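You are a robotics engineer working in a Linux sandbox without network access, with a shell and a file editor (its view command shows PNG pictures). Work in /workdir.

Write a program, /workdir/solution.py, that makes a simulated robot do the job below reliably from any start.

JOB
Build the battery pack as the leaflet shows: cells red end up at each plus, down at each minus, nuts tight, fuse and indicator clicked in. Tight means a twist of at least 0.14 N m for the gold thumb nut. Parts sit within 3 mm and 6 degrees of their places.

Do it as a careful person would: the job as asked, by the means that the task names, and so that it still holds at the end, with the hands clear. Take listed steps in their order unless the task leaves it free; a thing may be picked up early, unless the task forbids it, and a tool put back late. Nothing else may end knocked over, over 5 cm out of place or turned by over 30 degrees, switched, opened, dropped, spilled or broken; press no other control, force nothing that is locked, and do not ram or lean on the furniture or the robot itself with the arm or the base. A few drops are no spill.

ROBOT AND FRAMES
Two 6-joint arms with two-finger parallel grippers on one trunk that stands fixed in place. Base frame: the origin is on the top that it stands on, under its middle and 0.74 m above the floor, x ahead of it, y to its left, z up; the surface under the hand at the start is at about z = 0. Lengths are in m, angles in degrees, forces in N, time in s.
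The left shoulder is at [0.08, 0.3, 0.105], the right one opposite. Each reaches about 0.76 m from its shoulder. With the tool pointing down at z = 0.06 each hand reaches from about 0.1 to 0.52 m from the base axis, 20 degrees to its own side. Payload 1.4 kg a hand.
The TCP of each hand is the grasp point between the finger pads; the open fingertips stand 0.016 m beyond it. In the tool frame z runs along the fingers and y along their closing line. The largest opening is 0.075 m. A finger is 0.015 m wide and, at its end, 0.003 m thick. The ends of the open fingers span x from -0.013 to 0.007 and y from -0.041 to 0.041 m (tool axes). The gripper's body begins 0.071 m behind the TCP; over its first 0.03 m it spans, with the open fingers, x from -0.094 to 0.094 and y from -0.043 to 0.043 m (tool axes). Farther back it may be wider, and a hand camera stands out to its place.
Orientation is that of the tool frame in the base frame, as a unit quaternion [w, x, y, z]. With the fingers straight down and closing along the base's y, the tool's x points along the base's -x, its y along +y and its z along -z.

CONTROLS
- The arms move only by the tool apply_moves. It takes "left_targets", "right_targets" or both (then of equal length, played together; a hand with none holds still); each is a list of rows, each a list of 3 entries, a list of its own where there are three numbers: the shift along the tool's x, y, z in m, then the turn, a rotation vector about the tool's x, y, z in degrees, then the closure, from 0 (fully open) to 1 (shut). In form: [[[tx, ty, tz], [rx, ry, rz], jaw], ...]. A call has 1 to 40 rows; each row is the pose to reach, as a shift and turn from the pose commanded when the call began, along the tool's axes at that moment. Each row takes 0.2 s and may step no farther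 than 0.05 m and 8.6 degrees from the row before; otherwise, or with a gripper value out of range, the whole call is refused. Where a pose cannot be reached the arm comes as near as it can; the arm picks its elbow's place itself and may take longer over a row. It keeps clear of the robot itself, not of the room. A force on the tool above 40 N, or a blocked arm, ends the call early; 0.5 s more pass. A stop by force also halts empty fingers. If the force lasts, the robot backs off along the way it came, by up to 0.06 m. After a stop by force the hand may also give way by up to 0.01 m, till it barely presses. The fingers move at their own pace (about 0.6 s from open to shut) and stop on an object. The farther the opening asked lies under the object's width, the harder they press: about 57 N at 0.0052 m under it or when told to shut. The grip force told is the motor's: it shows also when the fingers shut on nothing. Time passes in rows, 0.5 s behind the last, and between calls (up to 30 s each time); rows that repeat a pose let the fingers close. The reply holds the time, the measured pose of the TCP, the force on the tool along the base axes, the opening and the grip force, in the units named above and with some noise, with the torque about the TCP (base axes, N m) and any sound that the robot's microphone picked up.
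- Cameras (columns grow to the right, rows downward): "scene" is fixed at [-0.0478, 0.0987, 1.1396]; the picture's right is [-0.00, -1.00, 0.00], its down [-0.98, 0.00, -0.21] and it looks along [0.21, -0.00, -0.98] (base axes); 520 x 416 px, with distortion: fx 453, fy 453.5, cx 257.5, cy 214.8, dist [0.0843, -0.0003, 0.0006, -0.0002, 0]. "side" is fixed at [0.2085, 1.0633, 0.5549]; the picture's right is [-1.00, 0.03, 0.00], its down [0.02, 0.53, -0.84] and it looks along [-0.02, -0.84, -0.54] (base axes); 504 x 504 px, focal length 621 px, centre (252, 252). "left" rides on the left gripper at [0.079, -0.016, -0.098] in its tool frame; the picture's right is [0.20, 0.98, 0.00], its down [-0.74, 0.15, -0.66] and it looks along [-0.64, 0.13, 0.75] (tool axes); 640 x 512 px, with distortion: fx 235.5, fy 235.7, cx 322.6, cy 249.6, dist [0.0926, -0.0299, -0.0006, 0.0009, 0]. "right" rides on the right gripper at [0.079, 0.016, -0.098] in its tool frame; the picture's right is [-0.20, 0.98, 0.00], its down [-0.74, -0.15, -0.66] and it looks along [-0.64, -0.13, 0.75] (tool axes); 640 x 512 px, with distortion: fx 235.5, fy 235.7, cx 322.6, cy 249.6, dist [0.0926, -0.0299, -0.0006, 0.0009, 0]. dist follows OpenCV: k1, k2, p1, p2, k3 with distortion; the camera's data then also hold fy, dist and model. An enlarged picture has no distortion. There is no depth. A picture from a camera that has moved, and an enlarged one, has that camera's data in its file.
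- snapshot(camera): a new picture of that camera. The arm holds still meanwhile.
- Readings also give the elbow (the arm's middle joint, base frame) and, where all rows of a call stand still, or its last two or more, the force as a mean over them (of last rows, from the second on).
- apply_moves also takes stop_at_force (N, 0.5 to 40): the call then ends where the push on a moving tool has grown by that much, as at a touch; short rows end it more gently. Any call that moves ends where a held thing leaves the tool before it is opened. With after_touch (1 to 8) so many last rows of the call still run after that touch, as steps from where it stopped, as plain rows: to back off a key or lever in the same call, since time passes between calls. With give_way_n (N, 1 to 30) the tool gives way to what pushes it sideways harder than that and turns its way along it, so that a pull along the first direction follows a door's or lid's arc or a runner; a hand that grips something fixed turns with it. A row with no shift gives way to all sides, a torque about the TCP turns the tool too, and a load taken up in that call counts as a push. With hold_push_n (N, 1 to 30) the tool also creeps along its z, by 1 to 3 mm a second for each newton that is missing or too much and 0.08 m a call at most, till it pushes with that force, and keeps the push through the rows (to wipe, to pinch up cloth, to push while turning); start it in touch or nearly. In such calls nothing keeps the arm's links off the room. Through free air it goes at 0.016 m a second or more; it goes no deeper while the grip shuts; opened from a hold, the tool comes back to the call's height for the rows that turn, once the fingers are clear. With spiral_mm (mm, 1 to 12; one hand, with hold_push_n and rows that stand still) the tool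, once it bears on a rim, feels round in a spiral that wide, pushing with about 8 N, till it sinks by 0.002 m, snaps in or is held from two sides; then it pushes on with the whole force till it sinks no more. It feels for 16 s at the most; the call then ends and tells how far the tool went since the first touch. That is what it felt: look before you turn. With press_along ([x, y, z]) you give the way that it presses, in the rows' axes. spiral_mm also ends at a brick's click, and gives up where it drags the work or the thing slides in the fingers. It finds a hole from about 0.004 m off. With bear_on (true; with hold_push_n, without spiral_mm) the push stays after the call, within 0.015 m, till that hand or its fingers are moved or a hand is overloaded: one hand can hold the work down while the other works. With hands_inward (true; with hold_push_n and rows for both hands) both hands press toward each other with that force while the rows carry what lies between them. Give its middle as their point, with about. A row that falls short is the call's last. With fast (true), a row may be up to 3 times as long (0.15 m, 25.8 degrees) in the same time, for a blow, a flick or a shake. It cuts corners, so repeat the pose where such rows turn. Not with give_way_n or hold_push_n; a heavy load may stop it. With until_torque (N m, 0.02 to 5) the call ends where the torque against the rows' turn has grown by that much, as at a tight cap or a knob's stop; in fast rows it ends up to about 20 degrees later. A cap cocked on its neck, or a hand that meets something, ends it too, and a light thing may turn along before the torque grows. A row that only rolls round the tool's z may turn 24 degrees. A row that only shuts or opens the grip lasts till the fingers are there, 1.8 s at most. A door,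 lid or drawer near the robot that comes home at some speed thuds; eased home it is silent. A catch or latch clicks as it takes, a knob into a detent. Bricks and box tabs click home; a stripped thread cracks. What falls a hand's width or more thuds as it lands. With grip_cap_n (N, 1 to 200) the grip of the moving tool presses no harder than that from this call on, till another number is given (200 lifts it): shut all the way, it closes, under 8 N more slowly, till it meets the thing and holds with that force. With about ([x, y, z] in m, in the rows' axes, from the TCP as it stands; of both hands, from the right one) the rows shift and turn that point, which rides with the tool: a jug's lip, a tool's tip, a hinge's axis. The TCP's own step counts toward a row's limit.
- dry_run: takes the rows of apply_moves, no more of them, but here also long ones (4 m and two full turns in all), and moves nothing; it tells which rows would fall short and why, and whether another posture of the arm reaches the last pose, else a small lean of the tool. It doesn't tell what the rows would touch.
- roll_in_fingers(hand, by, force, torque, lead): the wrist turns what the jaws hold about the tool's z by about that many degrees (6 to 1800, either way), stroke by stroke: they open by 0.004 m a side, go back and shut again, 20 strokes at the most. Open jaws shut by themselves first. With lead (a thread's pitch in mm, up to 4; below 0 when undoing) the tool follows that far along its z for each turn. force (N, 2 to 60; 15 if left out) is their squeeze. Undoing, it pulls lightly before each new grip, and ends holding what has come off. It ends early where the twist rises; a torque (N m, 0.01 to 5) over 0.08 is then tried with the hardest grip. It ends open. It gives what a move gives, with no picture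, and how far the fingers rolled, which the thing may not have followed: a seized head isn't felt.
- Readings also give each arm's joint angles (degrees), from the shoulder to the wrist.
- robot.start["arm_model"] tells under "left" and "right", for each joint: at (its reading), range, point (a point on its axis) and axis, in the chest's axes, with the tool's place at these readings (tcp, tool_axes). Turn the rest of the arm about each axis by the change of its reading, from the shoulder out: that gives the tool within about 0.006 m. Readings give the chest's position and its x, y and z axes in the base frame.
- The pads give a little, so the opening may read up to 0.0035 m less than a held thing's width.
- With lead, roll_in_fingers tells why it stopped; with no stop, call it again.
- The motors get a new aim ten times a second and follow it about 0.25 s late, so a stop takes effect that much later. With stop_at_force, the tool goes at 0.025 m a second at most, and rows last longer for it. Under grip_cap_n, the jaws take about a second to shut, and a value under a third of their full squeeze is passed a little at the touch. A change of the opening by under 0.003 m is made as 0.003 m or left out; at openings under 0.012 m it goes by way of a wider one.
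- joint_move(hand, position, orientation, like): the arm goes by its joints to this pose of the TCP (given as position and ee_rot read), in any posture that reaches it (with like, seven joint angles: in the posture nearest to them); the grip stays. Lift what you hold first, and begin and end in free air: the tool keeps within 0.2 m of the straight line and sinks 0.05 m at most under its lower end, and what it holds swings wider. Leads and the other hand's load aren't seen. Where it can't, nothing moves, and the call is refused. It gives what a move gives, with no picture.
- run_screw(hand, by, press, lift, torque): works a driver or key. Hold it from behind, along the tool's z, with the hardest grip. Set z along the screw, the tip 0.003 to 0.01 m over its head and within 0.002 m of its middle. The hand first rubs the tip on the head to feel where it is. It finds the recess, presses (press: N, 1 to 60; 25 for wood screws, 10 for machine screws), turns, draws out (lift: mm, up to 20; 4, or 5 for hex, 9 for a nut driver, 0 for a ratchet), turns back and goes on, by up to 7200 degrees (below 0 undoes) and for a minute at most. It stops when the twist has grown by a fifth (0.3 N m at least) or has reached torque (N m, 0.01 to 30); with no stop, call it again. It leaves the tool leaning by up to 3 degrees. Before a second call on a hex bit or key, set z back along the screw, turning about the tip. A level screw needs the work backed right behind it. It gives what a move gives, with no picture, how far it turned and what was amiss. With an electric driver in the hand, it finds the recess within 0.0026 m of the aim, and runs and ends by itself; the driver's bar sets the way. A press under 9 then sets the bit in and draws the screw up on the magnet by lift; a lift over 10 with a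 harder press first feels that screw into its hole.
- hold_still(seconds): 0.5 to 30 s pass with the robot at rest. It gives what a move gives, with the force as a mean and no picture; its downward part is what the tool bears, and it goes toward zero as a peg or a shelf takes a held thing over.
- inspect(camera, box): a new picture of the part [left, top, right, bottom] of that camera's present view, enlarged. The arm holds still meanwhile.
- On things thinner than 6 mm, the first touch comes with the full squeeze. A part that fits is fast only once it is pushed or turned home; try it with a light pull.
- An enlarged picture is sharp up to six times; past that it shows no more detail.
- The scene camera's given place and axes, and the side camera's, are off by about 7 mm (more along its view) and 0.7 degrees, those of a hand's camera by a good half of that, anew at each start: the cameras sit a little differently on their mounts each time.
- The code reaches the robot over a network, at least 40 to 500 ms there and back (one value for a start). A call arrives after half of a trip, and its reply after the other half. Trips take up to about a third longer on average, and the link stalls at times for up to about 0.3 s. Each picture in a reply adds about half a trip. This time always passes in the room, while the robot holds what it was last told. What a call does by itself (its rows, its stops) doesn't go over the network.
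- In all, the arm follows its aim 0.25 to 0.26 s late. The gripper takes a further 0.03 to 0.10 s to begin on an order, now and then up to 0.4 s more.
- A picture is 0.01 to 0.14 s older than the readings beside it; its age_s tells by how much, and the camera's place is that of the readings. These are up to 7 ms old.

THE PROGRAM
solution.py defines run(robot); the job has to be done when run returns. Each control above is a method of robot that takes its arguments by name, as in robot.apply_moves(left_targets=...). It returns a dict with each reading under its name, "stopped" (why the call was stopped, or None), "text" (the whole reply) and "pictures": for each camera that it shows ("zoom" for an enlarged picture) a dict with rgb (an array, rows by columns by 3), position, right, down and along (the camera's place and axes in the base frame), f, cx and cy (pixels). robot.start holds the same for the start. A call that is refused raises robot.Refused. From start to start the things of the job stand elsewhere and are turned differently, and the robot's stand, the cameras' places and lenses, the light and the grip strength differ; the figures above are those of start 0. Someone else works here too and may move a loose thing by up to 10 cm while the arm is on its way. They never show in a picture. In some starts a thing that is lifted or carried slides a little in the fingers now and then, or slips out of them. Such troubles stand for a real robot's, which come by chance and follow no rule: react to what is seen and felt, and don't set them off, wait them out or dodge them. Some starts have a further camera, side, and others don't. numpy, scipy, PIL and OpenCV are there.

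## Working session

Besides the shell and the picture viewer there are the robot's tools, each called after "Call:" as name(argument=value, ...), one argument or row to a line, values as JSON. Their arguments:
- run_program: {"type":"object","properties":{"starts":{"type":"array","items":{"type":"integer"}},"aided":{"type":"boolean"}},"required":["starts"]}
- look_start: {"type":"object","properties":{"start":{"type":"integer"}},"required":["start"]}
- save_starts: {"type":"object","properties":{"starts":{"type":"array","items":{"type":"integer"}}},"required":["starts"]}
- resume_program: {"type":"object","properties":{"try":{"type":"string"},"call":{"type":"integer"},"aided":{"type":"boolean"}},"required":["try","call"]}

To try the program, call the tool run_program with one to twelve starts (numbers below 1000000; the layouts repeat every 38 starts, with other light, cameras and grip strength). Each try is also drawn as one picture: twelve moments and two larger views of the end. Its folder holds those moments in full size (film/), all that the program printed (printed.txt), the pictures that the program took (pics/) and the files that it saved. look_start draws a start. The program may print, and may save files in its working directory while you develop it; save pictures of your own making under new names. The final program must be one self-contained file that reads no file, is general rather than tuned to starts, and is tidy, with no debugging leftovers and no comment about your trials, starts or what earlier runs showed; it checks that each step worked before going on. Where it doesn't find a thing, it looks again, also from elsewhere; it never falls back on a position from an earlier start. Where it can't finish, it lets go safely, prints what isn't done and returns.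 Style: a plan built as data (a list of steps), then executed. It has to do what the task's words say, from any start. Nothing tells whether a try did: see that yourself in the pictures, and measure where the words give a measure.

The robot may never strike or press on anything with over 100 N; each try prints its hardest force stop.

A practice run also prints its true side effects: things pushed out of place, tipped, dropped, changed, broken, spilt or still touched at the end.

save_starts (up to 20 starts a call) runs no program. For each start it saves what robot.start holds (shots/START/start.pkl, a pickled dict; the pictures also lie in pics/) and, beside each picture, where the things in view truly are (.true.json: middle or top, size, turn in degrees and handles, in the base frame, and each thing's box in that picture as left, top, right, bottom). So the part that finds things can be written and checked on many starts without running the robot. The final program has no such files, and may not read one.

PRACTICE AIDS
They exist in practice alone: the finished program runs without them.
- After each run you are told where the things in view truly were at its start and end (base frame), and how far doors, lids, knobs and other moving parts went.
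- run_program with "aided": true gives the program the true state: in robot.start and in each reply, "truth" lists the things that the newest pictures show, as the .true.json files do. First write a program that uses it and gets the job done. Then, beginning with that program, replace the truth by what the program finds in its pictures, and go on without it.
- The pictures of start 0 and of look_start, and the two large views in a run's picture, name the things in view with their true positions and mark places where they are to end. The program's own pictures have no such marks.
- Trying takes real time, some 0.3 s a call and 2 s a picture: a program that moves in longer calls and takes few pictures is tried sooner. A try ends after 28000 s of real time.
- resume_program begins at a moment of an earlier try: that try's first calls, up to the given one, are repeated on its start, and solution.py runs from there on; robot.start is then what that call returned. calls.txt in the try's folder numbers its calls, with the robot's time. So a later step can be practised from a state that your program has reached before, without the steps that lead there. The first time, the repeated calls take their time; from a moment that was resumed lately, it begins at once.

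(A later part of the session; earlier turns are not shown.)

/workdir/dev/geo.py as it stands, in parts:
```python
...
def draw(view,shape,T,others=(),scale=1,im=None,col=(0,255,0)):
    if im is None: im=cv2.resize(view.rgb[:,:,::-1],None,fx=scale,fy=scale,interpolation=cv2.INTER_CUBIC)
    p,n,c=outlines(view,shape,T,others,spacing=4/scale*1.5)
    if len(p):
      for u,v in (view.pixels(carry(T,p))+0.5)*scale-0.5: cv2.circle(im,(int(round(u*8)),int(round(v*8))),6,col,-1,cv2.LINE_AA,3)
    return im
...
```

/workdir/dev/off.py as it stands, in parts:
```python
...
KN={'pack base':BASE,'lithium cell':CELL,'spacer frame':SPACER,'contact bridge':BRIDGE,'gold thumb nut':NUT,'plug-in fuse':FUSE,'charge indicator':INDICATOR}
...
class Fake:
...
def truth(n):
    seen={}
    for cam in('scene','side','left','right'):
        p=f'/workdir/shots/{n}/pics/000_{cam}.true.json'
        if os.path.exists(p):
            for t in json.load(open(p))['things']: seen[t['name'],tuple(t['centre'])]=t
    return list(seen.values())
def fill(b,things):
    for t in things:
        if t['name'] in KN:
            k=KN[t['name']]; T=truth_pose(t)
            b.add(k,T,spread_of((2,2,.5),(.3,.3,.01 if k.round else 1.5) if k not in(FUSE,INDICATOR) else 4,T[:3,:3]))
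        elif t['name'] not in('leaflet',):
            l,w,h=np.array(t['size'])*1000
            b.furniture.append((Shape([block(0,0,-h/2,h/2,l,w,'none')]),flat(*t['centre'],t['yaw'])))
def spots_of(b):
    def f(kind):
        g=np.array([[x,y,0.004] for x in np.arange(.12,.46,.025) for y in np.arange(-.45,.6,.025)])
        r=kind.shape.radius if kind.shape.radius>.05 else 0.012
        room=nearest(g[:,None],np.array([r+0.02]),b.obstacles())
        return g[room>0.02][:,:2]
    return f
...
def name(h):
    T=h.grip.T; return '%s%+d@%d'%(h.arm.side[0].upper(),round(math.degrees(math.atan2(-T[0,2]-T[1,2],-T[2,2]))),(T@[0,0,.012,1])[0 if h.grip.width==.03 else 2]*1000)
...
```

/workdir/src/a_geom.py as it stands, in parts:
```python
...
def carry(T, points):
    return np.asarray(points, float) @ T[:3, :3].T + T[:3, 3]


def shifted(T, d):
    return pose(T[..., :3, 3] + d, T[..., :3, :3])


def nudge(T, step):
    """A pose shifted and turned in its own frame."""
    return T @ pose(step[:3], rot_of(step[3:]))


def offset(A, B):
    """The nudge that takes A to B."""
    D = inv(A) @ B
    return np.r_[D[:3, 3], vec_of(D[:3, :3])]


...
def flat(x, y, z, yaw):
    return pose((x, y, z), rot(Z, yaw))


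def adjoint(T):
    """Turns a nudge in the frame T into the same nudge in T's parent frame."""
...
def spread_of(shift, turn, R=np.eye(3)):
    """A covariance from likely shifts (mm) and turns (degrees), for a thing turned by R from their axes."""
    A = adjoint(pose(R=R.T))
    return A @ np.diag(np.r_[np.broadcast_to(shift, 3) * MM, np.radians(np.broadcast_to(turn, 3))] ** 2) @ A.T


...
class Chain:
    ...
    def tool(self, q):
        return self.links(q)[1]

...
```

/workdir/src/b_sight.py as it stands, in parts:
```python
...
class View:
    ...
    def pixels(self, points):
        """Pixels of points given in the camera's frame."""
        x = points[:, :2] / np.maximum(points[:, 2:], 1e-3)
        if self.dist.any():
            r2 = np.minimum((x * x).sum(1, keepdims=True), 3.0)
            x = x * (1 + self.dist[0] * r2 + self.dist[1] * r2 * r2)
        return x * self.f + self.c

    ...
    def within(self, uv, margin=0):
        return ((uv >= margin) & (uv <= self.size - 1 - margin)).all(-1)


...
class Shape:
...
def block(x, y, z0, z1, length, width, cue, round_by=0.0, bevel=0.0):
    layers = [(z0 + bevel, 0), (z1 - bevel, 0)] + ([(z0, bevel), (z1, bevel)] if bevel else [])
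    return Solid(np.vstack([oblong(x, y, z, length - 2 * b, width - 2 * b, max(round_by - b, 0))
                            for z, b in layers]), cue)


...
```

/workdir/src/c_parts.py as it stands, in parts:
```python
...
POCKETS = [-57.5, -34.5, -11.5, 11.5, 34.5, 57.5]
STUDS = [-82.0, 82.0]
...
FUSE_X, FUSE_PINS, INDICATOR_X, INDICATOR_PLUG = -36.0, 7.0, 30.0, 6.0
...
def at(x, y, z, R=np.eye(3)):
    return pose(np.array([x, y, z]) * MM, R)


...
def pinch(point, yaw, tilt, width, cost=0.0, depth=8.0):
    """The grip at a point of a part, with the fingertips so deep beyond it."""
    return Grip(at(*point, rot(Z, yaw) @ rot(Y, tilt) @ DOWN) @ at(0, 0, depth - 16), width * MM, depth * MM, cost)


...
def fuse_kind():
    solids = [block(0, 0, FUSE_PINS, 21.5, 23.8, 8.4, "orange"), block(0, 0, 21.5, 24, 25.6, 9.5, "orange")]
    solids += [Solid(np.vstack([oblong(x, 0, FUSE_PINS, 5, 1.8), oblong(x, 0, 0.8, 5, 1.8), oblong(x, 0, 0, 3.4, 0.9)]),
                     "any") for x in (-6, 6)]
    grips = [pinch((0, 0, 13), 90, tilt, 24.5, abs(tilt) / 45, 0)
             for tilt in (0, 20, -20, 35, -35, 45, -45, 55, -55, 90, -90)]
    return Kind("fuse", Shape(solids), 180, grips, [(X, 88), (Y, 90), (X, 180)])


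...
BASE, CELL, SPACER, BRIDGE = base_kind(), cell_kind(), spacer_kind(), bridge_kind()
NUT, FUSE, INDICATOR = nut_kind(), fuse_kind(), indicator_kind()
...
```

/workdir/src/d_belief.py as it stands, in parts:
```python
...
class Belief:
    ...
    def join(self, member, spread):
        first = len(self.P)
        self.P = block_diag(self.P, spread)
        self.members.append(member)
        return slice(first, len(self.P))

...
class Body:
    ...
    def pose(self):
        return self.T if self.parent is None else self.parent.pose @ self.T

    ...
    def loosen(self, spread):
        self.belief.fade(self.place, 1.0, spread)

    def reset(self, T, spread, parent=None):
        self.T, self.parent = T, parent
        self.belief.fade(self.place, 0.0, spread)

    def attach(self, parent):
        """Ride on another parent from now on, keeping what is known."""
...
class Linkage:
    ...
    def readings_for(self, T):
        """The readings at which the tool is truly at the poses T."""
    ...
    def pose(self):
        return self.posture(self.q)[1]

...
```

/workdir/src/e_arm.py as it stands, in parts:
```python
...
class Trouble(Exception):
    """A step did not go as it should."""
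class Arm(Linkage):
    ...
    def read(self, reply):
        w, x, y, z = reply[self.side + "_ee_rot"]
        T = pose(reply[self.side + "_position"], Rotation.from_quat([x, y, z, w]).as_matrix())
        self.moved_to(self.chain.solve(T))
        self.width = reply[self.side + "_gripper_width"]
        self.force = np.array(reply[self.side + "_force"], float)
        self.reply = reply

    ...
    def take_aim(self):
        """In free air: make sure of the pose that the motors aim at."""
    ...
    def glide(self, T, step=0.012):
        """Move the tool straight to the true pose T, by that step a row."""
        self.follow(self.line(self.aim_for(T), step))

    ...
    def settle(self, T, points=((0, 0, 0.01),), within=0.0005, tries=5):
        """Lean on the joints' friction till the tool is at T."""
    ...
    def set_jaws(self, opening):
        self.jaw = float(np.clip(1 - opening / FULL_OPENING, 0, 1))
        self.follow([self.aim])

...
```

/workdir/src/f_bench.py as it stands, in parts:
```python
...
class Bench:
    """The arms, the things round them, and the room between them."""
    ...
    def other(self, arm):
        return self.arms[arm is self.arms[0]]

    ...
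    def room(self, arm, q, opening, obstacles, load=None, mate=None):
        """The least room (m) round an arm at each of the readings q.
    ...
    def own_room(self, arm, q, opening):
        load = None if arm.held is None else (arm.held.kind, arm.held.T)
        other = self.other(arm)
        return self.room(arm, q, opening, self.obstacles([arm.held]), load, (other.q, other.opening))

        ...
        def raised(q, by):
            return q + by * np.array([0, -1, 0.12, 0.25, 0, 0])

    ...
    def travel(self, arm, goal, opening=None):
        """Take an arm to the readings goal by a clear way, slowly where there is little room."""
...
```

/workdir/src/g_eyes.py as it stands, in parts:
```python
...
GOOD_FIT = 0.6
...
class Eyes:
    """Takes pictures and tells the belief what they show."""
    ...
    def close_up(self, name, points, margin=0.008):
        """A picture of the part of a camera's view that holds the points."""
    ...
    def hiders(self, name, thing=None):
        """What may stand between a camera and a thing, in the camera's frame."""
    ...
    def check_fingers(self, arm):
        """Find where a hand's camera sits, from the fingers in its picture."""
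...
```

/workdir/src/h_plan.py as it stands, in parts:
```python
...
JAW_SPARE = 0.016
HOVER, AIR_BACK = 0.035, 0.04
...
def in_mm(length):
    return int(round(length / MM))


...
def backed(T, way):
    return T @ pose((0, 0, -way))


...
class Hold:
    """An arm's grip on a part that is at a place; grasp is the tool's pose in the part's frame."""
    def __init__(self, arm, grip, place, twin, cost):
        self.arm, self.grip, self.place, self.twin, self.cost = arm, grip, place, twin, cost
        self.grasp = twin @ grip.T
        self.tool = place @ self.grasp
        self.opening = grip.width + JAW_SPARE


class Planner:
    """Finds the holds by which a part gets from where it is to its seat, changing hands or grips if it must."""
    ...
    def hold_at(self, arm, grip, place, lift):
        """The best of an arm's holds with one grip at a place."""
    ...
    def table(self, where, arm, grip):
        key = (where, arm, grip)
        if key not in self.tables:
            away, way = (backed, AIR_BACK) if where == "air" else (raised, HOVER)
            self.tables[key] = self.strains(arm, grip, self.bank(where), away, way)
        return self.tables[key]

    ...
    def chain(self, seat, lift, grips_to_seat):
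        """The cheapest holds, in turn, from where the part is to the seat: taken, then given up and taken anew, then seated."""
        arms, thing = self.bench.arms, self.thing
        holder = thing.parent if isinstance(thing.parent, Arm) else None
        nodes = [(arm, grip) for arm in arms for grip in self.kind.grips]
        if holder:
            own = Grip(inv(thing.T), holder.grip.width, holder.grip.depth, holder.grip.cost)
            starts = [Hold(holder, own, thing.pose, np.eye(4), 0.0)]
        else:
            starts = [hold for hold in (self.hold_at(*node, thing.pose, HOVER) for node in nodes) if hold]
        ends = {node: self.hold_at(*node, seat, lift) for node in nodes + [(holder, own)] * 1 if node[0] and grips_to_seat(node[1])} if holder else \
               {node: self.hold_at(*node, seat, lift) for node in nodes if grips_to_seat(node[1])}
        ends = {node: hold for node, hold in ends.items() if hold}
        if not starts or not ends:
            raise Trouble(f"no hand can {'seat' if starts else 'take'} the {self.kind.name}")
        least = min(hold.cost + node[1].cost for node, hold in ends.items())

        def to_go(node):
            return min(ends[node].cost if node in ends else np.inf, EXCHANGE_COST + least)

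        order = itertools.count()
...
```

```bash
cd /workdir; export OMP_NUM_THREADS=1; cat > dev/why.py <<'E'
from off import *
n=30;kind=BRIDGE
b=Bench(Fake(n)); tr=truth(n); fill(b,tr); th=[t for t in b.things if t.kind is kind][0]; p=Planner(b,th,None); arm=b.arms[0]
print([(t['name'],t['centre'],t['yaw']) for t in tr if t['centre'][1]>.6], arm.chain.foot)
for g in kind.grips:
    h=Hold(arm,g,th.pose,np.eye(4),0); q=arm.readings_for(np.array([raised(h.tool,x) for x in(0,.012,.035)])); jr=arm.chain.room(q).min()
    if jr>-8 and h.tool[2,2]<-.3: print(name(h),round(jr),b.room(arm,q,46,p.obstacles)*1000,b.room(arm,q,46,[(kind.shape,th.pose)])*1000,b.room(arm,q,30,p.obstacles)*1000,q[0].round())
for n in(7,23,25,28,31,32):
    b=Bench(Fake(n)); tr=truth(n); fill(b,tr); th=[t for t in b.things if t.kind is FUSE][0]; p=Planner(b,th,None); c=carry(th.pose,[0,0,.014]); hy=math.degrees(math.atan2(th.pose[1,2],th.pose[0,2]))
    print(n,c,round(hy))
    for arm in b.arms:
      for yaw in range(0,360,15):
        ts=np.arange(-55,41,5); T=pose(c,rot(Z,hy+yaw)@rot(Y,ts)@DOWN)@at(0,0,-16); T=shifted(T,[0,0,.002])
        q=arm.readings_for(np.stack([T,raised(T,.03)])); jr=arm.chain.room(q).min(0)
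        ok=[int(t) for i,t in enumerate(ts) if jr[i]>2 and b.room(arm,q[:,i],40,p.obstacles).min()>-.001]
        if ok: print('   ',arm.side,yaw,ok)
E
python3 dev/why.py
```

```text
[('pack base', [0.33, 0.632, 0.046], 3.0), ('spacer frame', [0.341, 0.84, 0.02], -84.0), ('contact bridge', [0.411, 0.848, 0.021], -84.0), ('plug-in fuse', [0.195, 0.811, 0.005], -81.0), ('charge indicator', [0.125, 0.622, 0.008], 131.0)] [0.06 0.3  0.  ]
L+45@73 39 [5.92 5.92 6.54] [ 6.83  6.93 25.  ] [5.92 5.92 6.54] [-46.  55.  51.  41. 123.  40.]
7 [0.16 0.25 0.01] -11
    left 0 [5, 10, 15, 20, 25]
    left 15 [-10, -5, 0, 5, 10, 15, 20, 25]
    left 30 [-5, 0, 5, 10, 15, 20, 25, 30]
    left 45 [-5, 0, 5, 10, 15, 20, 25]
    left 60 [-30, -25, -20, -5, 0, 5, 10, 15, 20, 25]
    left 75 [-25, -20, -15, -10, -5, 0, 5, 10, 15, 20, 25, 30, 35]
    left 90 [20, 25, 30, 35, 40]
    left 240 [-20, -15, -10, -5, 0, 5, 10, 15, 20, 25, 30, 35, 40]
    left 255 [-30, -25, -20, -15, -10, -5, 0, 5, 10, 15, 20, 25, 30]
    left 270 [-5, 0, 5, 10, 15, 20, 25, 30]
    left 285 [-5, 0, 5, 10, 15, 20, 25, 30]
    left 300 [25, 30]
    left 330 [25, 30]
    left 345 [20, 25]
    right 45 [-50, -45, -40, -35, -30]
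    right 60 [-50, -45, -40, -35, -30, -25]
    right 75 [-50, -45, -40, -35, -30, -25]
    right 90 [-50, -45, -40, -35, -30, -25]
    right 105 [-40, -35, -30, -25]
    right 120 [-50, -45, -40, -35, -30, -25]
    right 135 [-50, -45, -40, -35, -30]
    right 150 [-40]
    right 330 [20, 25]
23 [0.1  0.17 0.01] 85
    left 75 [25, 30, 35, 40]
    left 90 [-15, -10, -5, 0, 5, 10, 15, 20, 25, 30, 35, 40]
    left 105 [-25, -20, -15, -10, -5, 0, 5, 10, 15, 20, 25, 30, 35, 40]
    left 120 [-30, -25, -20, -15, -10, -5, 0, 5, 10, 15, 20, 25, 30, 35, 40]
    left 135 [-40, -35, -30, -25, -20, -15, -10, -5, 0, 5, 10, 15, 20, 25, 30]
    left 150 [-35, -30, -25, -20, -15, -10, -5, 0, 5, 10, 15, 20, 25, 30]
    left 165 [-25, -20, -15, -10, -5, 0, 5, 10, 15, 20, 25, 30]
    left 180 [10, 15, 20, 25, 30, 35, 40]
    left 195 [10, 15, 20, 25, 30, 35, 40]
    left 210 [5, 10, 15, 20, 25, 30, 35, 40]
    left 225 [-5, 0, 5, 10, 15, 20, 25, 30, 35, 40]
    left 240 [-25, -20, -15, -10, -5, 0, 5, 10, 15, 20, 25, 30, 35, 40]
    left 255 [-35, -30, -25, -20, -15, -10, -5, 0, 5, 10, 15, 20, 25, 30, 35]
    left 270 [-40, -35, -30, -25, -20, -15, -10, -5, 0, 5, 10, 15, 20, 25, 30, 35, 40]
    left 285 [-35, -30, -25, -20, -15, -10, -5, 0, 5, 10, 15, 20, 25, 30, 35]
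    left 300 [-25, -20, -15, -10, -5, 0, 5, 10, 15, 20, 25, 30, 35]
    left 315 [-15, -10, -5, 0, 5, 10, 15, 20, 25, 30, 35, 40]
    left 330 [30, 35, 40]
    right 0 [-50, -45, -40, -35, -30, -25, -20, -15, -10]
    right 15 [-50, -45, -40, -35, -30, -25, -20, -15, -10]
    right 30 [-50, -45, -40, -35, -30, -25, -20, -15, -10]
    right 45 [-50, -45, -40, -35, -30, -25, -20, -15, -10, -5]
    right 60 [-50, -45, -40, -35, -30, -25, -20, -15, -10, -5]
    right 75 [-50, -45, -40, -35, -30, -25, -20, -15, -10, -5]
    right 90 [-25, -20, -15, -10, -5, 0, 5, 10, 15, 20]
    right 105 [-10, -5, 0, 5, 10, 15, 20, 25]
    right 120 [0, 5, 10, 15, 20, 25]
    right 240 [0, 5, 10, 15, 20, 25, 30, 35, 40]
    right 255 [-10, -5, 0, 5, 10, 15, 20, 25, 30, 35]
    right 270 [-25, -20, -15, -10, -5, 0, 5, 10, 15, 20]
    right 285 [-50, -45, -40, -35, -30, -25, -20, -15, -10, -5]
    right 300 [-50, -45, -40, -35, -30, -25, -20, -15, -10, -5]
    right 315 [-50, -45, -40, -35, -30, -25, -20, -15, -10, -5]
    right 330 [-40, -35, -30, -25, -20, -15, -10]
    right 345 [-30, -25, -20, -15, -10]
25 [0.13 0.3  0.01] -164
    left 180 [35]
    left 195 [30, 35]
    left 210 [15, 20, 25, 30, 35, 40]
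    left 225 [25, 30, 35, 40]
    left 240 [40]
    right 285 [-40]
    right 300 [-50]
28 [0.16 0.34 0.01] 159
    left 120 [40]
    left 135 [15, 20, 25, 30, 35]
    left 150 [10, 15, 20, 25, 30, 35]
    left 165 [0, 5, 10, 15, 20, 25, 30, 35]
    left 180 [35]
    left 195 [35]
    left 210 [30, 35, 40]
    left 225 [25, 30, 35, 40]
    left 240 [15, 20, 25, 30, 35, 40]
    left 255 [-10, -5, 0, 5, 10, 15, 20, 25, 30, 35, 40]
    left 270 [0, 5, 10, 15, 20, 25, 30, 35, 40]
    left 285 [5, 10, 15, 20, 25, 30, 35, 40]
    left 300 [15, 20, 25, 30, 35, 40]
    left 315 [30, 35, 40]
    right 300 [-50, -45]
    right 315 [-50]
31 [0.14 0.36 0.01] -141
    left 90 [30]
    left 105 [15, 20, 25]
    left 120 [5, 10, 15, 20, 25]
    left 165 [30, 35]
    left 180 [25, 30, 35, 40]
    left 195 [20, 25, 30, 35, 40]
    left 210 [-5, 0, 5, 10, 15, 20, 25, 30, 35, 40]
    left 225 [0, 5, 10, 15, 20, 25, 30, 35, 40]
    left 240 [10, 15, 20, 25, 30, 35, 40]
    left 255 [25, 30, 35, 40]
    left 270 [40]
32 [0.17 0.36 0.01] 175
    left 90 [-5, 0, 5, 10, 15, 20, 25, 30]
    left 105 [-15, -10, -5, 0, 5, 10, 15, 20, 25, 30]
    left 120 [-25, -20, -15, -10, -5, 0, 5, 10, 15, 20, 25, 30, 35, 40]
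    left 135 [-35, -30, -25, -20, -15, -10, -5, 0, 5, 10, 15, 20, 25, 30, 35, 40]
    left 150 [-45, -40, -35, -30, -25, -20, -15, -10, -5, 0, 5, 10, 15, 20, 25, 30, 35, 40]
    left 165 [-20, -15, -10, -5, 0, 5, 10, 15, 20, 25, 30, 35, 40]
    left 180 [10, 15, 20, 25, 30, 35, 40]
    left 195 [15, 20, 25, 30, 35, 40]
    left 210 [10, 15, 20, 25, 30, 35, 40]
    left 225 [5, 10, 15, 20, 25, 30, 35, 40]
    left 240 [-20, -15, -10, -5, 0, 5, 10, 15, 20, 25, 30, 35, 40]
    left 255 [-20, -15, -10, -5, 0, 5, 10, 15, 20, 25, 30, 35, 40]
    left 270 [-45, -40, -35, -30, -25, -20, -15, -10, -5, 0, 5, 10, 15, 20, 25, 30, 35, 40]
    left 285 [-40, -35, -30, -25, -20, -15, -10, -5, 0, 5, 10, 15, 20, 25, 30, 35, 40]
    left 300 [-30, -25, -20, -15, -10, -5, 0, 5, 10, 15, 20, 25, 30, 35, 40]
    left 315 [-20, -15, -10, -5, 0, 5, 10, 15, 20, 25, 30, 35, 40]
    left 330 [-10, -5, 0, 5, 10, 15, 20, 25, 30, 35]
```

```bash
cd /workdir; head -c 900 runs/013_start7/calls.txt; ls runs/013_start7 | head -30; python3 - <<'E'
import pickle
s=pickle.load(open('shots/7/start.pkl','rb'))
print(s.keys()); print(s['text'][:1500]); print({k:(v if k!='rgb' else v.shape) for k,v in s['pictures']['scene'].items()})
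E
```

```text
1 0.8 s joint_move
2 2.4 s apply_moves
3 2.5 s inspect
4 3.3 s joint_move
5 4.9 s apply_moves
6 5.0 s inspect
7 7.9 s apply_moves
8 8.0 s inspect
9 9.3 s apply_moves
10 9.3 s inspect
11 12.7 s apply_moves
12 12.8 s inspect
13 14.0 s hold_still
14 14.1 s inspect
15 15.1 s apply_moves
16 16.1 s apply_moves
17 17.1 s apply_moves
18 18.0 s apply_moves
19 19.0 s apply_moves
20 21.8 s apply_moves
21 21.9 s inspect
22 23.1 s hold_still
23 23.2 s inspect
24 24.2 s apply_moves
25 25.2 s apply_moves
26 26.1 s apply_moves
27 27.1 s apply_moves
28 28.1 s apply_moves
29 31.3 s apply_moves
30 31.4 s inspect
31 32.7 s hold_still
32 32.8 s inspect
33 33.8 s apply_moves
34 34.8 s apply_moves
35 35.7 s apply_moves
36 36.7 s apply_moves
37 37.7 s apply_moves
38 44.4 s apply_moves
39 44.5 s inspect
40 45.7 s hold_still
41 45.8 s inspect
42 46.8 s apply_moves
43 47.8 s apply_moves
44 48.8 s apply_moves
45 49J.pkl
calls.txt
film
film.png
log.pkl
pics
printed.txt
solution.py
v00_survey.png
v01_survey.png
v02_survey.png
v03_survey.png
v04_survey.png
v05_survey.png
v06_survey.png
v07_survey.png
v08_survey.png
v09_survey.png
v10_survey.png
v11_survey.png
v12_survey.png
v13_survey.png
v14_survey.png
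v15_survey.png
v16_survey.png
v17_survey.png
dict_keys(['stopped', 'text', 't', 'left_position', 'left_ee_rot', 'left_force', 'left_torque', 'left_gripper_width', 'left_grip_force', 'left_joint angles', 'left_elbow', 'right_position', 'right_ee_rot', 'right_force', 'right_torque', 'right_gripper_width', 'right_grip_force', 'right_joint angles', 'right_elbow', 'chest position', 'chest axes', 'pictures', 'arm_model'])
t: 0.0
left_position: [0.3974, 0.2962, 0.1199]
left_ee_rot: [-0.006, -0.001, 1.0, -0.003]
left_force: [-0.6, 0.7, -0.3]
left_torque: [0.0, -0.04, 0.03]
left_gripper_width: 0.075
left_grip_force: 0.1
left_joint angles: [0.4, 25.2, 0.0, 75.0, 80.5, 89.7, 0.5]
left_elbow: [0.192, 0.2991, 0.3439]
right_position: [0.3961, -0.2959, 0.1247]
right_ee_rot: [-0.016, 0.001, 1.0, 0.003]
right_force: [1.0, 0.7, 0.3]
right_torque: [0.01, -0.02, 0.0]
right_gripper_width: 0.075
right_grip_force: 0.1
right_joint angles: [0.5, 26.1, 0.0, 72.8, 82.9, 89.7, 0.5]
right_elbow: [0.196, -0.299, 0.342]
chest position: [0.0, 0.0, 0.1052]
chest axes: [[1.0, 0.0, 0.0], [0.0, 1.0, 0.0], [0.0, 0.0, 1.0]]
{'position': array([-0.0079, -0.1201,  0.9699]), 'right': array([ 0.3117, -0.9502,  0.    ]), 'down': array([-0.9172, -0.3009, -0.2611]), 'along': array([ 0.2481,  0.0814, -0.9653]), 'f': 463.6, 'cx': 257.5, 'cy': 214.8, 'fy': 464.1, 'dist': array([ 0.0843, -0.0003,  0.0006, -0.0002,  0.    ]), 'model': 'radial', 'age_s': 0.134, 'rgb': (416, 520, 3)}
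```

```bash
cd /workdir; python3 - <<'E'
p='src/h_plan.py'; s=open(p).read()
s=s.replace('''        self.opening = grip.width + JAW_SPARE

''','''        self.opening = grip.width + JAW_SPARE
        self.in_air = False

''',1)
old=s[s.index("        ends = {node: self.hold_at(*node, seat, lift) for node in nodes + "):s.index("        ends = {node: hold for node")]
s=s.replace(old,'''        last = nodes + [(holder, own)] if holder else nodes
        ends = {node: self.hold_at(*node, seat, lift) for node in last if grips_to_seat(node[1])}
''')
open(p,'w').write(s)
p='src/c_parts.py'; s=open(p).read()
s=s.replace('''    grips = [pinch((0, 0, 13), 90, tilt, 24.5, abs(tilt) / 45, 0)
             for tilt in (0, 20, -20, 35, -35, 45, -45, 55, -55, 90, -90)]
''','''    grips = [pinch((0, 0, 15), 90, sign * tilt, 24.5, abs(tilt) / 45, 6 if tilt < 30 else -0.5 if sign < 0 else 0.5)
             for tilt in (0, 20, 40, 47, 55, 62, 70, 80, 90, 100, 112, 125) for sign in (1, -1) if tilt or sign > 0]
''')
open(p,'w').write(s)
E
cat > src/j_work.py <<'E'
from h_plan import *

# -------------------------------------------------------------- the handwork

PARKED = np.array([-60.0, -32, 108, 80, 90, 0])
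SEEN, HIDDEN, MISSING = "seen", "hidden", "missing"


class Moved(Trouble):
    """A thing is not where the plan took it to be."""


def doubts_about(thing):
    """How far a thing may have gone since it was last seen: a little, or more."""
    if isinstance(thing.parent, Arm):
        A = adjoint(inv(thing.T) @ pose((0, 0, 0.008)))
        return [A @ spread_of(*sizes) @ A.T for sizes in (((1.2, 0.4, 1.2), (1, 2, 1)), ((4, 0.6, 4), (2, 10, 2)))]
    R = thing.pose[:3, :3]
    yaw = 0.01 if thing.kind.round and abs(R[2, 2]) > 0.9 else 1
    if thing.fitted:
        return [spread_of(0.3, (0.3, 0.3, 0.2 * yaw), R), spread_of((1, 1, 3), (2, 2, yaw), R)]
    return [spread_of((1.5, 1.5, 0.3), (0.3, 0.3, 1.5 * yaw), R), spread_of((10, 10, 1.5), (1.5, 1.5, 12 * yaw), R)]


def corners_of(things):
    return np.vstack([carry(thing.pose, thing.shape.corners) for thing in things])


class Hands:
    """Takes parts up, passes them on and puts them down, looking at each stage."""

    def __init__(self, bench, eyes):
        self.bench, self.eyes = bench, eyes

    def look(self, arm, things, points=None):
        """Measure things with a hand's camera, and tell for each whether it is seen, hidden or missing."""
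        view = self.eyes.close_up(arm.side, corners_of(things) if points is None else points, 0.014)
        found = []
        for thing in things:
            fit = self.eyes.measure(view, thing, doubts_about(thing))
            found.append(HIDDEN if fit.count < 25 else SEEN if fit.score >= GOOD_FIT else MISSING)
        return found

    def park(self, arm):
        if np.abs(arm.q - PARKED).max() > 6:
            self.bench.travel(arm, PARKED)

    def go(self, arm, T, opening=None):
        q = arm.readings_for(T)
        if arm.chain.room(q) < 0.3:
            raise Moved(f"the {arm.side} arm doesn't reach")
        self.bench.travel(arm, q, opening)

    def sight(self, arm, thing):
        """Look at the part that a hand is about to take."""
        before = carry(thing.pose, thing.shape.corners)
        if self.look(arm, [thing])[0] != SEEN:
            thing.lost = True
            raise Trouble(f"the {thing.kind.name} is not where it was")
        if np.linalg.norm(carry(thing.pose, thing.shape.corners) - before, axis=1).max() > 0.014:
            raise Moved(f"the {thing.kind.name} lies a little elsewhere")

    def grasp(self, hold, thing, away, way):
        """Come in on a part from so far away, and shut the fingers on it."""
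        arm = hold.arm

        def tool(distance):
            return away(thing.pose @ hold.grasp, distance)

        self.go(arm, tool(way), hold.opening)
        self.sight(arm, thing)
        arm.glide(tool(0.02), 0.008)
        arm.settle(tool(0.02), within=0.001, tries=2)
        self.sight(arm, thing)
        arm.glide(tool(0), 0.005)
        arm.settle(tool(0), within=0.0009, tries=3)
        arm.set_jaws(0)
        if not -0.0045 < arm.width - hold.grip.width < 0.003:
            arm.set_jaws(hold.opening)
            arm.glide(away(arm.pose, way), 0.008)
            thing.loosen(doubts_about(thing)[1])
            raise Trouble(f"the fingers shut to {in_mm(arm.width)} mm on the {thing.kind.name}")
        pads, meant = pose((0, 0, 0.016 - hold.grip.depth)), inv(hold.grasp)
        slip = offset(pads, inv(arm.pose) @ thing.pose @ hold.grasp @ pads) * [1, 0, 1, 0, 1, 0]
        T = nudge(pads, slip) @ inv(pads) @ meant
        A = adjoint(inv(T) @ pads)
        thing.reset(T, A @ spread_of((0.7, 0.3, 0.7), (1, 1.5, 1)) @ A.T, arm)
        arm.held, arm.grip = thing, hold.grip

    def check_held(self, arm):
        thing = arm.held
        if arm.width < arm.grip.width - 0.006:
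            raise Trouble(f"the {thing.kind.name} has slipped out")
        self.look(arm, [thing])

    def release(self, arm, parent=None):
        thing = arm.held
        thing.attach(parent)
        arm.held = None
        arm.set_jaws(arm.grip.width + JAW_SPARE)
        return thing

    def take(self, hold, thing):
        arm = hold.arm
        self.park(self.bench.other(arm))
        self.grasp(hold, thing, raised, HOVER)
        arm.glide(raised(arm.pose, HOVER), 0.006)
        self.check_held(arm)

    def stand(self, hold, thing):
        """Put a held part down on the table."""
        arm = hold.arm
        self.park(self.bench.other(arm))
        self.go(arm, raised(hold.tool, HOVER))
        self.check_held(arm)
        tool = hold.place @ inv(thing.T)
        arm.glide(raised(tool, 0.008), 0.008)
        arm.settle(raised(tool, 0.008), within=0.001, tries=2)
        arm.glide(raised(tool, -0.004), 0.003)
        self.release(arm)
        thing.reset(shifted(hold.place, (thing.pose - hold.place)[:3, 3] * [1, 1, 0]), sum(doubts_about(thing)[:1]) * 2)
        arm.glide(raised(arm.pose, HOVER), 0.006)
        self.sight(arm, thing)

    def pass_on(self, give, take, thing):
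        """Pass a held part to the other hand."""
        giver, taker = give.arm, take.arm
        self.park(taker)
        self.go(giver, give.tool)
        self.check_held(giver)
        self.grasp(take, thing, backed, AIR_BACK)
        giver.held = None
        giver.set_jaws(give.opening)
        giver.glide(backed(giver.pose, AIR_BACK), 0.008)
        self.check_held(taker)

    def pack(self):
        return [thing for thing in self.bench.things if thing.kind is BASE or thing.fitted]

    def insert(self, hold, thing, step, on):
        """Bring a held part over its seat and lower it in, as far as it goes freely."""
        arm = hold.arm
        bottom = thing.shape.corners[(thing.shape.corners @ step.seat[2, :3]).argsort()[:24]]

        def tool(height):
            return raised(on.pose @ step.seat @ hold.twin, height) @ inv(thing.T)

        def height():
            return (inv(on.pose) @ thing.pose)[2, 3] - step.seat[2, 3]

        def survey(near):
            points = carry(thing.pose, thing.shape.corners)
            points = np.vstack([points, points - height() * Z]) if near else corners_of(self.pack() + [thing])
            found = self.look(arm, [thing] + self.pack(), np.vstack([points + 0.025, points - 0.025]) if near else points)
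            if found[1] == MISSING and not near:
                self.pack()[0].lost = True
                raise Trouble("the base is not where it was")

        self.park(self.bench.other(arm))
        self.go(arm, tool(step.clear))
        self.check_held(arm)
        survey(False)
        if thing.shape.radius > 0.05:
            arm.glide(tool(step.clear + 0.004) @ pose((0, 0.035 * np.sign(arm.camera.T[1, 3]), 0)), 0.01)
            survey(False)
        arm.glide(tool(step.clear), 0.006)
        arm.settle(tool(step.clear), carry(thing.T, bottom), within=0.001, tries=3)
        wander = np.zeros(3)
        for attempt in range(7):
            over = step.mouth + 0.0035
            arm.glide(tool(over), 0.005)
            arm.settle(tool(over), carry(thing.T, bottom), within=0.0007, tries=2)
            survey(True)
            arm.settle(shifted(tool(over), wander), carry(thing.T, bottom), within=0.0005, tries=5)
            arm.glide(shifted(tool(step.mouth - 0.005), wander), 0.002)
            arm.glide(tool(step.let_go - 0.003), 0.003)
            self.note("down", height(), arm)
            if height() > step.let_go + 0.002:
                arm.glide(tool(step.let_go - 0.007), 0.002)
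            survey(True)
            self.note("seen", height(), arm)
            if height() < step.let_go + 0.0025:
                return
            wander = np.r_[self.bench.rng.normal(0, 0.0003 * attempt, 2), 0]
        arm.glide(tool(step.clear), 0.005)
        raise Trouble(f"the {thing.kind.name} does not go in")

    def note(self, *_):
        pass

    def leave(self, arm, thing, step, on, twin):
        """Let a seated part go and rise clear of it."""
        self.release(arm, on)
        thing.fitted = True
        thing.reset(step.seat @ twin, spread_of(0.4, (0.4, 0.4, 0.3)), on)
        arm.glide(raised(arm.pose, 0.028), 0.006)
E
cat > dev/drv.py <<'E'
import sys,pickle,time,json,os,io,traceback
sys.path[:0]=['/workdir/src','/workdir/dev']
from j_work import *
from geo import draw
from off import KN,truth_pose,truth,fill,spots_of,name
np.set_printoptions(precision=2,suppress=True,linewidth=170)
U=np.array([1000]*3+[57.296]*3)
KINDS=[BASE,CELL,SPACER,BRIDGE,NUT,FUSE,INDICATOR]
class Count:
    def __init__(s,robot,n=0): s._r=robot; s.n=n; s.start=robot.start; s.Refused=robot.Refused; s.last=None; s.t=0
    def __getattr__(s,k):
        f=getattr(s._r,k)
        def g(**a):
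            s.n+=1; r=f(**a); s.last=r; s.t=r.get('t',s.t); return r
        return g
def save(obj,robot,path):
    class P(pickle.Pickler):
        def persistent_id(_,o):
            if o is robot: return 'robot'
            for i,k in enumerate(KINDS):
                if o is k: return ('k',i)
                if o is k.shape: return ('s',i)
    P(open(path,'wb')).dump((obj,robot.n))
def load(path,robot):
    class P(pickle.Unpickler):
        def persistent_load(_,p): return robot if p=='robot' else KINDS[p[1]] if p[0]=='k' else KINDS[p[1]].shape
    obj,robot.n=P(open(path,'rb')).load(); return obj
class DevHands(Hands):
    n=0
    def look(s,arm,things,points=None):
        e=s.eyes; side=arm.side; m=e.measure; out=[]; st={}
        def measure(v,th,d):
            before=inv(e.cameras[side].pose)@th.pose; f=m(v,th,d); now=inv(e.cameras[side].pose)@th.pose; st['v']=v
            c=th.shape.middle; dd=(e.cameras[side].pose[:3,:3]@(carry(now,c)-carry(before,c)))*1000
            if f.count>=25: out.append('%s %.2f/%d d%.1f a%.1f'%(th.kind.name[:3],f.score,f.count,np.linalg.norm(dd),gap(now,before)[1]))
            return f
        e.measure=measure
        try: r=Hands.look(s,arm,things,points)
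        finally: del e.measure
        im=None
        for th in things: im=draw(st['v'],th.shape,inv(e.cameras[side].pose)@th.pose,e.hiders(side,th),im=im)
        cv2.imwrite('v%03d.jpg'%s.n,im); print('    v%d c%d'%(s.n,s.bench.robot.n),side[0],'; '.join(out),flush=True); s.n+=1
        return r
    def note(s,tag,h,arm): print('   ',tag,'%.1f'%(h*1000),'F',arm.force,flush=True)
class Step:
    def __init__(s,kind,on,seat,mouth,clear,let_go): s.kind,s.on,s.seat,s.mouth,s.clear,s.let_go=kind,on,seat,mouth*MM,clear*MM,let_go*MM
PLAN=[Step(CELL,BASE,at(x,0,8),14,73,3) for x in POCKETS[::2]]+[Step(CELL,BASE,at(x,0,73,rot(X,180)),14,73,3) for x in POCKETS[1::2]]
PLAN+=[Step(SPACER,BASE,at(0,0,48),44,54,1),Step(BRIDGE,BASE,at(0,0,73),19,30,1)]+[Step(NUT,BASE,at(x,0,83),9,21,6) for x in STUDS]
PLAN+=[Step(FUSE,BRIDGE,at(FUSE_X,0,3),7,19,4),Step(INDICATOR,BRIDGE,at(INDICATOR_X,0,4),6,19,4)]
def survey(h,arm,things,n,dmax=0.28):
    b,e=h.bench,h.eyes; rng=b.rng; pts=corners_of(things); c=pts.mean(0); lens=e.lenses[arm.side]
    for k in range(n):
        for _ in range(100000):
            T=pose([*(c[:2]+rng.uniform(-.2,.2,2)),rng.uniform(0.05,0.2)],rot([*rng.normal(size=2),0],rng.uniform(0,45))@rot(Z,rng.uniform(-180,180))@DOWN)
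            loc=carry(inv(T@arm.camera.T),pts); uv=lens.pixels(loc)
            if loc[:,2].min()<0.05 or np.linalg.norm(loc.mean(0))>dmax or not(lens.within(uv,40).all() and uv[:,1].max()<235): continue
            q=arm.readings_for(T)
            if arm.chain.room(q)>4 and b.own_room(arm,q,arm.opening)[0]>0.022: break
        b.travel(arm,q); h.look(arm,things)
def setup(robot,start):
    b=Bench(robot); e=Eyes(b); fill(b,truth(start)); h=DevHands(b,e); base=[t for t in b.things if t.kind is BASE][0]
    b.furniture+=[(Shape([block(0,0,0,250,200,600,'none')]),flat(.6,0,0,0))]
    for a in b.arms:
        a.take_aim(); a.glide(shifted(a.pose,[-0.1,0,0.04]),0.03); e.check_fingers(a)
    for a in b.arms: h.park(b.other(a)); survey(h,a,[base],2)
    return h
def bring(h,step,thing=None):
    b=h.bench; on=[t for t in b.things if t.kind is step.on][0]
    th=thing or min((t for t in b.things if t.kind is step.kind and not t.fitted),key=lambda t:np.linalg.norm(t.pose[:2,3]-[.1,-.3]))
    for _ in range(12):
        c=Planner(b,th,spots_of(b)).chain(on.pose@step.seat,step.clear,lambda g:True)
        print('  plan',th.kind.name,name(c[0])+''.join(('~' if g.in_air else '_')+name(t) for g,t in zip(c[1:-1:2],c[2::2])),'c',b.robot.n,'t',b.robot.t,flush=True)
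        try:
            if th.parent is None: h.take(c[0],th); print('    in hand',offset(inv(c[0].grasp),th.T)*U,c[0].arm.width)
            elif len(c)==2: h.insert(c[1],th,step,on); return c[1],th,on
            elif c[1].in_air: h.pass_on(c[1],c[2],th); print('    in hand',offset(inv(c[2].grasp),th.T)*U,c[2].arm.width)
            else: h.stand(c[1],th)
        except Moved as e: print('  moved',e)
def do(h,k):
    step=PLAN[k]; hold,th,on=bring(h,step); h.leave(hold.arm,th,step,on,hold.twin); h.look(hold.arm,[th]); print('  home off',offset(step.seat@hold.twin,th.T)*U)
    save(h,h.bench.robot,'s%d.pkl'%k); print('STEP',k,'call',h.bench.robot.n,'t',h.bench.robot.t,flush=True)
E
cat > solution.py <<'E'
import sys; sys.path.insert(0,'/workdir/dev')
from drv import *
def run(robot):
    robot=Count(robot); h=setup(robot,4)
    for k in range(8): do(h,k)
E
python3 -c "import solution"
```

```text
(no output)
```

Call:
run_program(
  starts=[4],
)

```text
start 4: the program ran to its end; ended at 433 s after 348 calls; force stops 0; side effects: none; picture: runs/014_start4/film.png
truly, at the start (base frame, m): pack base middle [0.264, 0.012, 0.046], turned 93.0 degrees; lithium cell middle [0.353, -0.147, 0.037], turned -65.0 degrees; lithium cell middle [0.375, -0.194, 0.037], turned -65.0 degrees; lithium cell middle [0.397, -0.242, 0.037], turned -65.0 degrees; lithium cell middle [0.402, -0.125, 0.037], turned -65.0 degrees; lithium cell middle [0.424, -0.172, 0.037], turned -65.0 degrees; lithium cell middle [0.446, -0.219, 0.037], turned -65.0 degrees; spacer frame middle [0.382, 0.33, 0.02], turned -100.0 degrees; contact bridge middle [0.451, 0.318, 0.021], turned -100.0 degrees; gold thumb nut middle [0.186, 0.005, 0.007], turned 18.0 degrees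; gold thumb nut middle [0.182, -0.107, 0.007], turned -96.0 degrees; plug-in fuse middle [0.234, 0.372, 0.005], turned 91.0 degrees; charge indicator middle [0.308, 0.294, 0.008], turned -123.0 degrees; frame rest middle [0.417, 0.324, 0.008], turned -100.0 degrees; cell block middle [0.4, -0.183, 0.008], turned -65.0 degrees; fuse holder middle [0.255, 0.275, 0.005], turned -90.0 degrees
truly, at the end (base frame, m): pack base middle [0.264, 0.012, 0.046], turned 94.0 degrees; lithium cell middle [0.264, 0.0, 0.041], turned 63.0 degrees; lithium cell middle [0.268, -0.046, 0.041], turned 49.0 degrees; lithium cell middle [0.262, 0.046, 0.041], turned -11.0 degrees; lithium cell middle [0.264, 0.023, 0.041], turned 169.0 degrees; lithium cell middle [0.266, -0.023, 0.041], turned -55.0 degrees; lithium cell middle [0.261, 0.069, 0.041], turned -36.0 degrees; spacer frame middle [0.264, 0.011, 0.052], turned -87.0 degrees; contact bridge middle [0.264, 0.011, 0.078], turned 93.0 degrees; gold thumb nut middle [0.186, 0.005, 0.007], turned 18.0 degrees; gold thumb nut middle [0.182, -0.107, 0.007], turned -96.0 degrees; plug-in fuse middle [0.234, 0.372, 0.005], turned 91.0 degrees; charge indicator middle [0.308, 0.294, 0.008], turned -123.0 degrees; fuse holder middle [0.255, 0.275, 0.005], turned -90.0 degrees; keypad board middle [0.29, -0.585, 0.027], turned -90.0 degrees; frame rest middle [0.417, 0.324, 0.008], turned -100.0 degrees
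0 l cel 0.91/131 d1.4 a0.1
    v60 c233 l cel 0.88/142 d0.2 a0.0
    v61 c241 l cel 0.97/145 d2.0 a0.8
    in hand [ 1.01  0.7  -0.18 -0.35 -0.7  -0.06] 0.0169
  plan cell L-125@10 c 241 t 308.4
    v62 c245 l cel 0.91/132 d0.5 a0.4
    v63 c246 l cel 0.91/86 d0.1 a0.1; bas 0.96/374 d0.4 a0.1
    v64 c253 l cel 0.91/47 d0.0 a0.1; bas 0.96/382 d0.9 a0.1
    down 3.8 F [-0.4 -0.1  1.5]
    v65 c261 l cel 0.94/41 d0.0 a0.0; bas 0.91/409 d0.3 a0.1
    seen 3.4 F [-0.4 -0.1  1.5]
    v66 c264 l cel 0.79/91 d0.1 a0.1
  home off [ 0.    0.02 -0.02  0.12  0.07  0.  ]
STEP 5 call 264 t 338.0
  plan spacer L+0@-72 c 264 t 338.0
    v67 c266 l spa 0.99/373 d1.5 a0.3
    v68 c270 l spa 0.99/353 d0.3 a0.2
    v69 c274 l spa 0.97/239 d0.6 a0.4
    in hand [-0.5   0.48  1.16 -0.05 -0.15  0.4 ] 0.0292
  plan spacer L+0@-71 c 274 t 350.0
    v70 c276 l spa 0.98/238 d0.0 a0.1
    v71 c277 l spa 0.99/184 d0.0 a0.0; bas 0.96/151 d0.4 a0.0
    v72 c279 l spa 1.00/190 d0.0 a0.0; bas 0.98/172 d0.2 a0.0
    v73 c287 l spa 0.97/179 d0.0 a0.0; bas 0.99/139 d0.2 a0.0
    down 5.6 F [-0.1  0.5 -0.2]
    v74 c296 l spa 1.00/84 d0.1 a0.0; bas 0.96/108 d0.6 a0.1; cel 1.00/30 d0.0 a0.0; cel 0.98/45 d0.1 a0.0; cel 0.92/25 d0.0 a0.0
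    seen 2.6 F [0.3 0.1 0.3]
    v75 c299 l spa 1.00/196 d0.5 a0.2
  home off [ 0.15 -0.21  0.18 -0.    0.14 -0.1 ]
STEP 6 call 299 t 376.2
  plan bridge L+45@73 c 299 t 376.2
    v76 c302 l bri 0.95/294 d1.1 a0.3
    v77 c305 l bri 0.89/300 d0.8 a0.3
    v78 c310 l bri 0.98/186 d0.4 a0.1
    in hand [-0.55  0.18  1.19  0.1   0.12 -0.1 ] 0.0292
  plan bridge L+45@73 c 310 t 391.4
    v79 c313 l bri 0.89/186 d0.1 a0.0
    v80 c314 l bri 0.94/65 d0.0 a0.0; bas 0.93/277 d0.3 a0.1; spa 0.98/67 d0.4 a0.2
    v81 c316 l bri 0.93/63 d0.0 a0.0; bas 0.82/339 d0.7 a0.1; cel 0.91/27 d0.1 a0.0; cel 1.00/31 d0.1 a0.0; spa 1.00/73 d0.1 a0.0
    v82 c324 l bri 0.89/87 d0.0 a0.0; bas 0.98/123 d0.3 a0.0; cel 0.96/32 d0.1 a0.0; spa 1.00/93 d0.1 a0.0
    down 18.4 F [-3.2  5.6 11.6]
    v83 c333 l bri 0.91/87 d0.0 a0.0; bas 0.99/129 d0.7 a0.1; cel 0.94/32 d0.2 a0.0; spa 1.00/96 d0.1 a0.0
    seen 19.2 F [-3.1  9.1 14.4]
    v84 c337 l bri 0.94/86 d0.1 a0.0; bas 0.99/121 d0.2 a0.0; cel 0.97/31 d0.1 a0.0; spa 1.00/91 d0.1 a0.0
    down 0.9 F [-0.3  0.2 -0.9]
    v85 c345 l bri 0.97/93 d0.1 a0.1; bas 0.97/128 d0.3 a0.0; spa 1.00/83 d0.1 a0.0
    seen 0.7 F [-0.3  0.2 -0.9]
    v86 c348 l bri 0.98/242 d0.5 a0.0
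  home off [-0.24  0.25 -0.   -0.02 -0.03 -0.  ]
STEP 7 call 348 t 432.6
```

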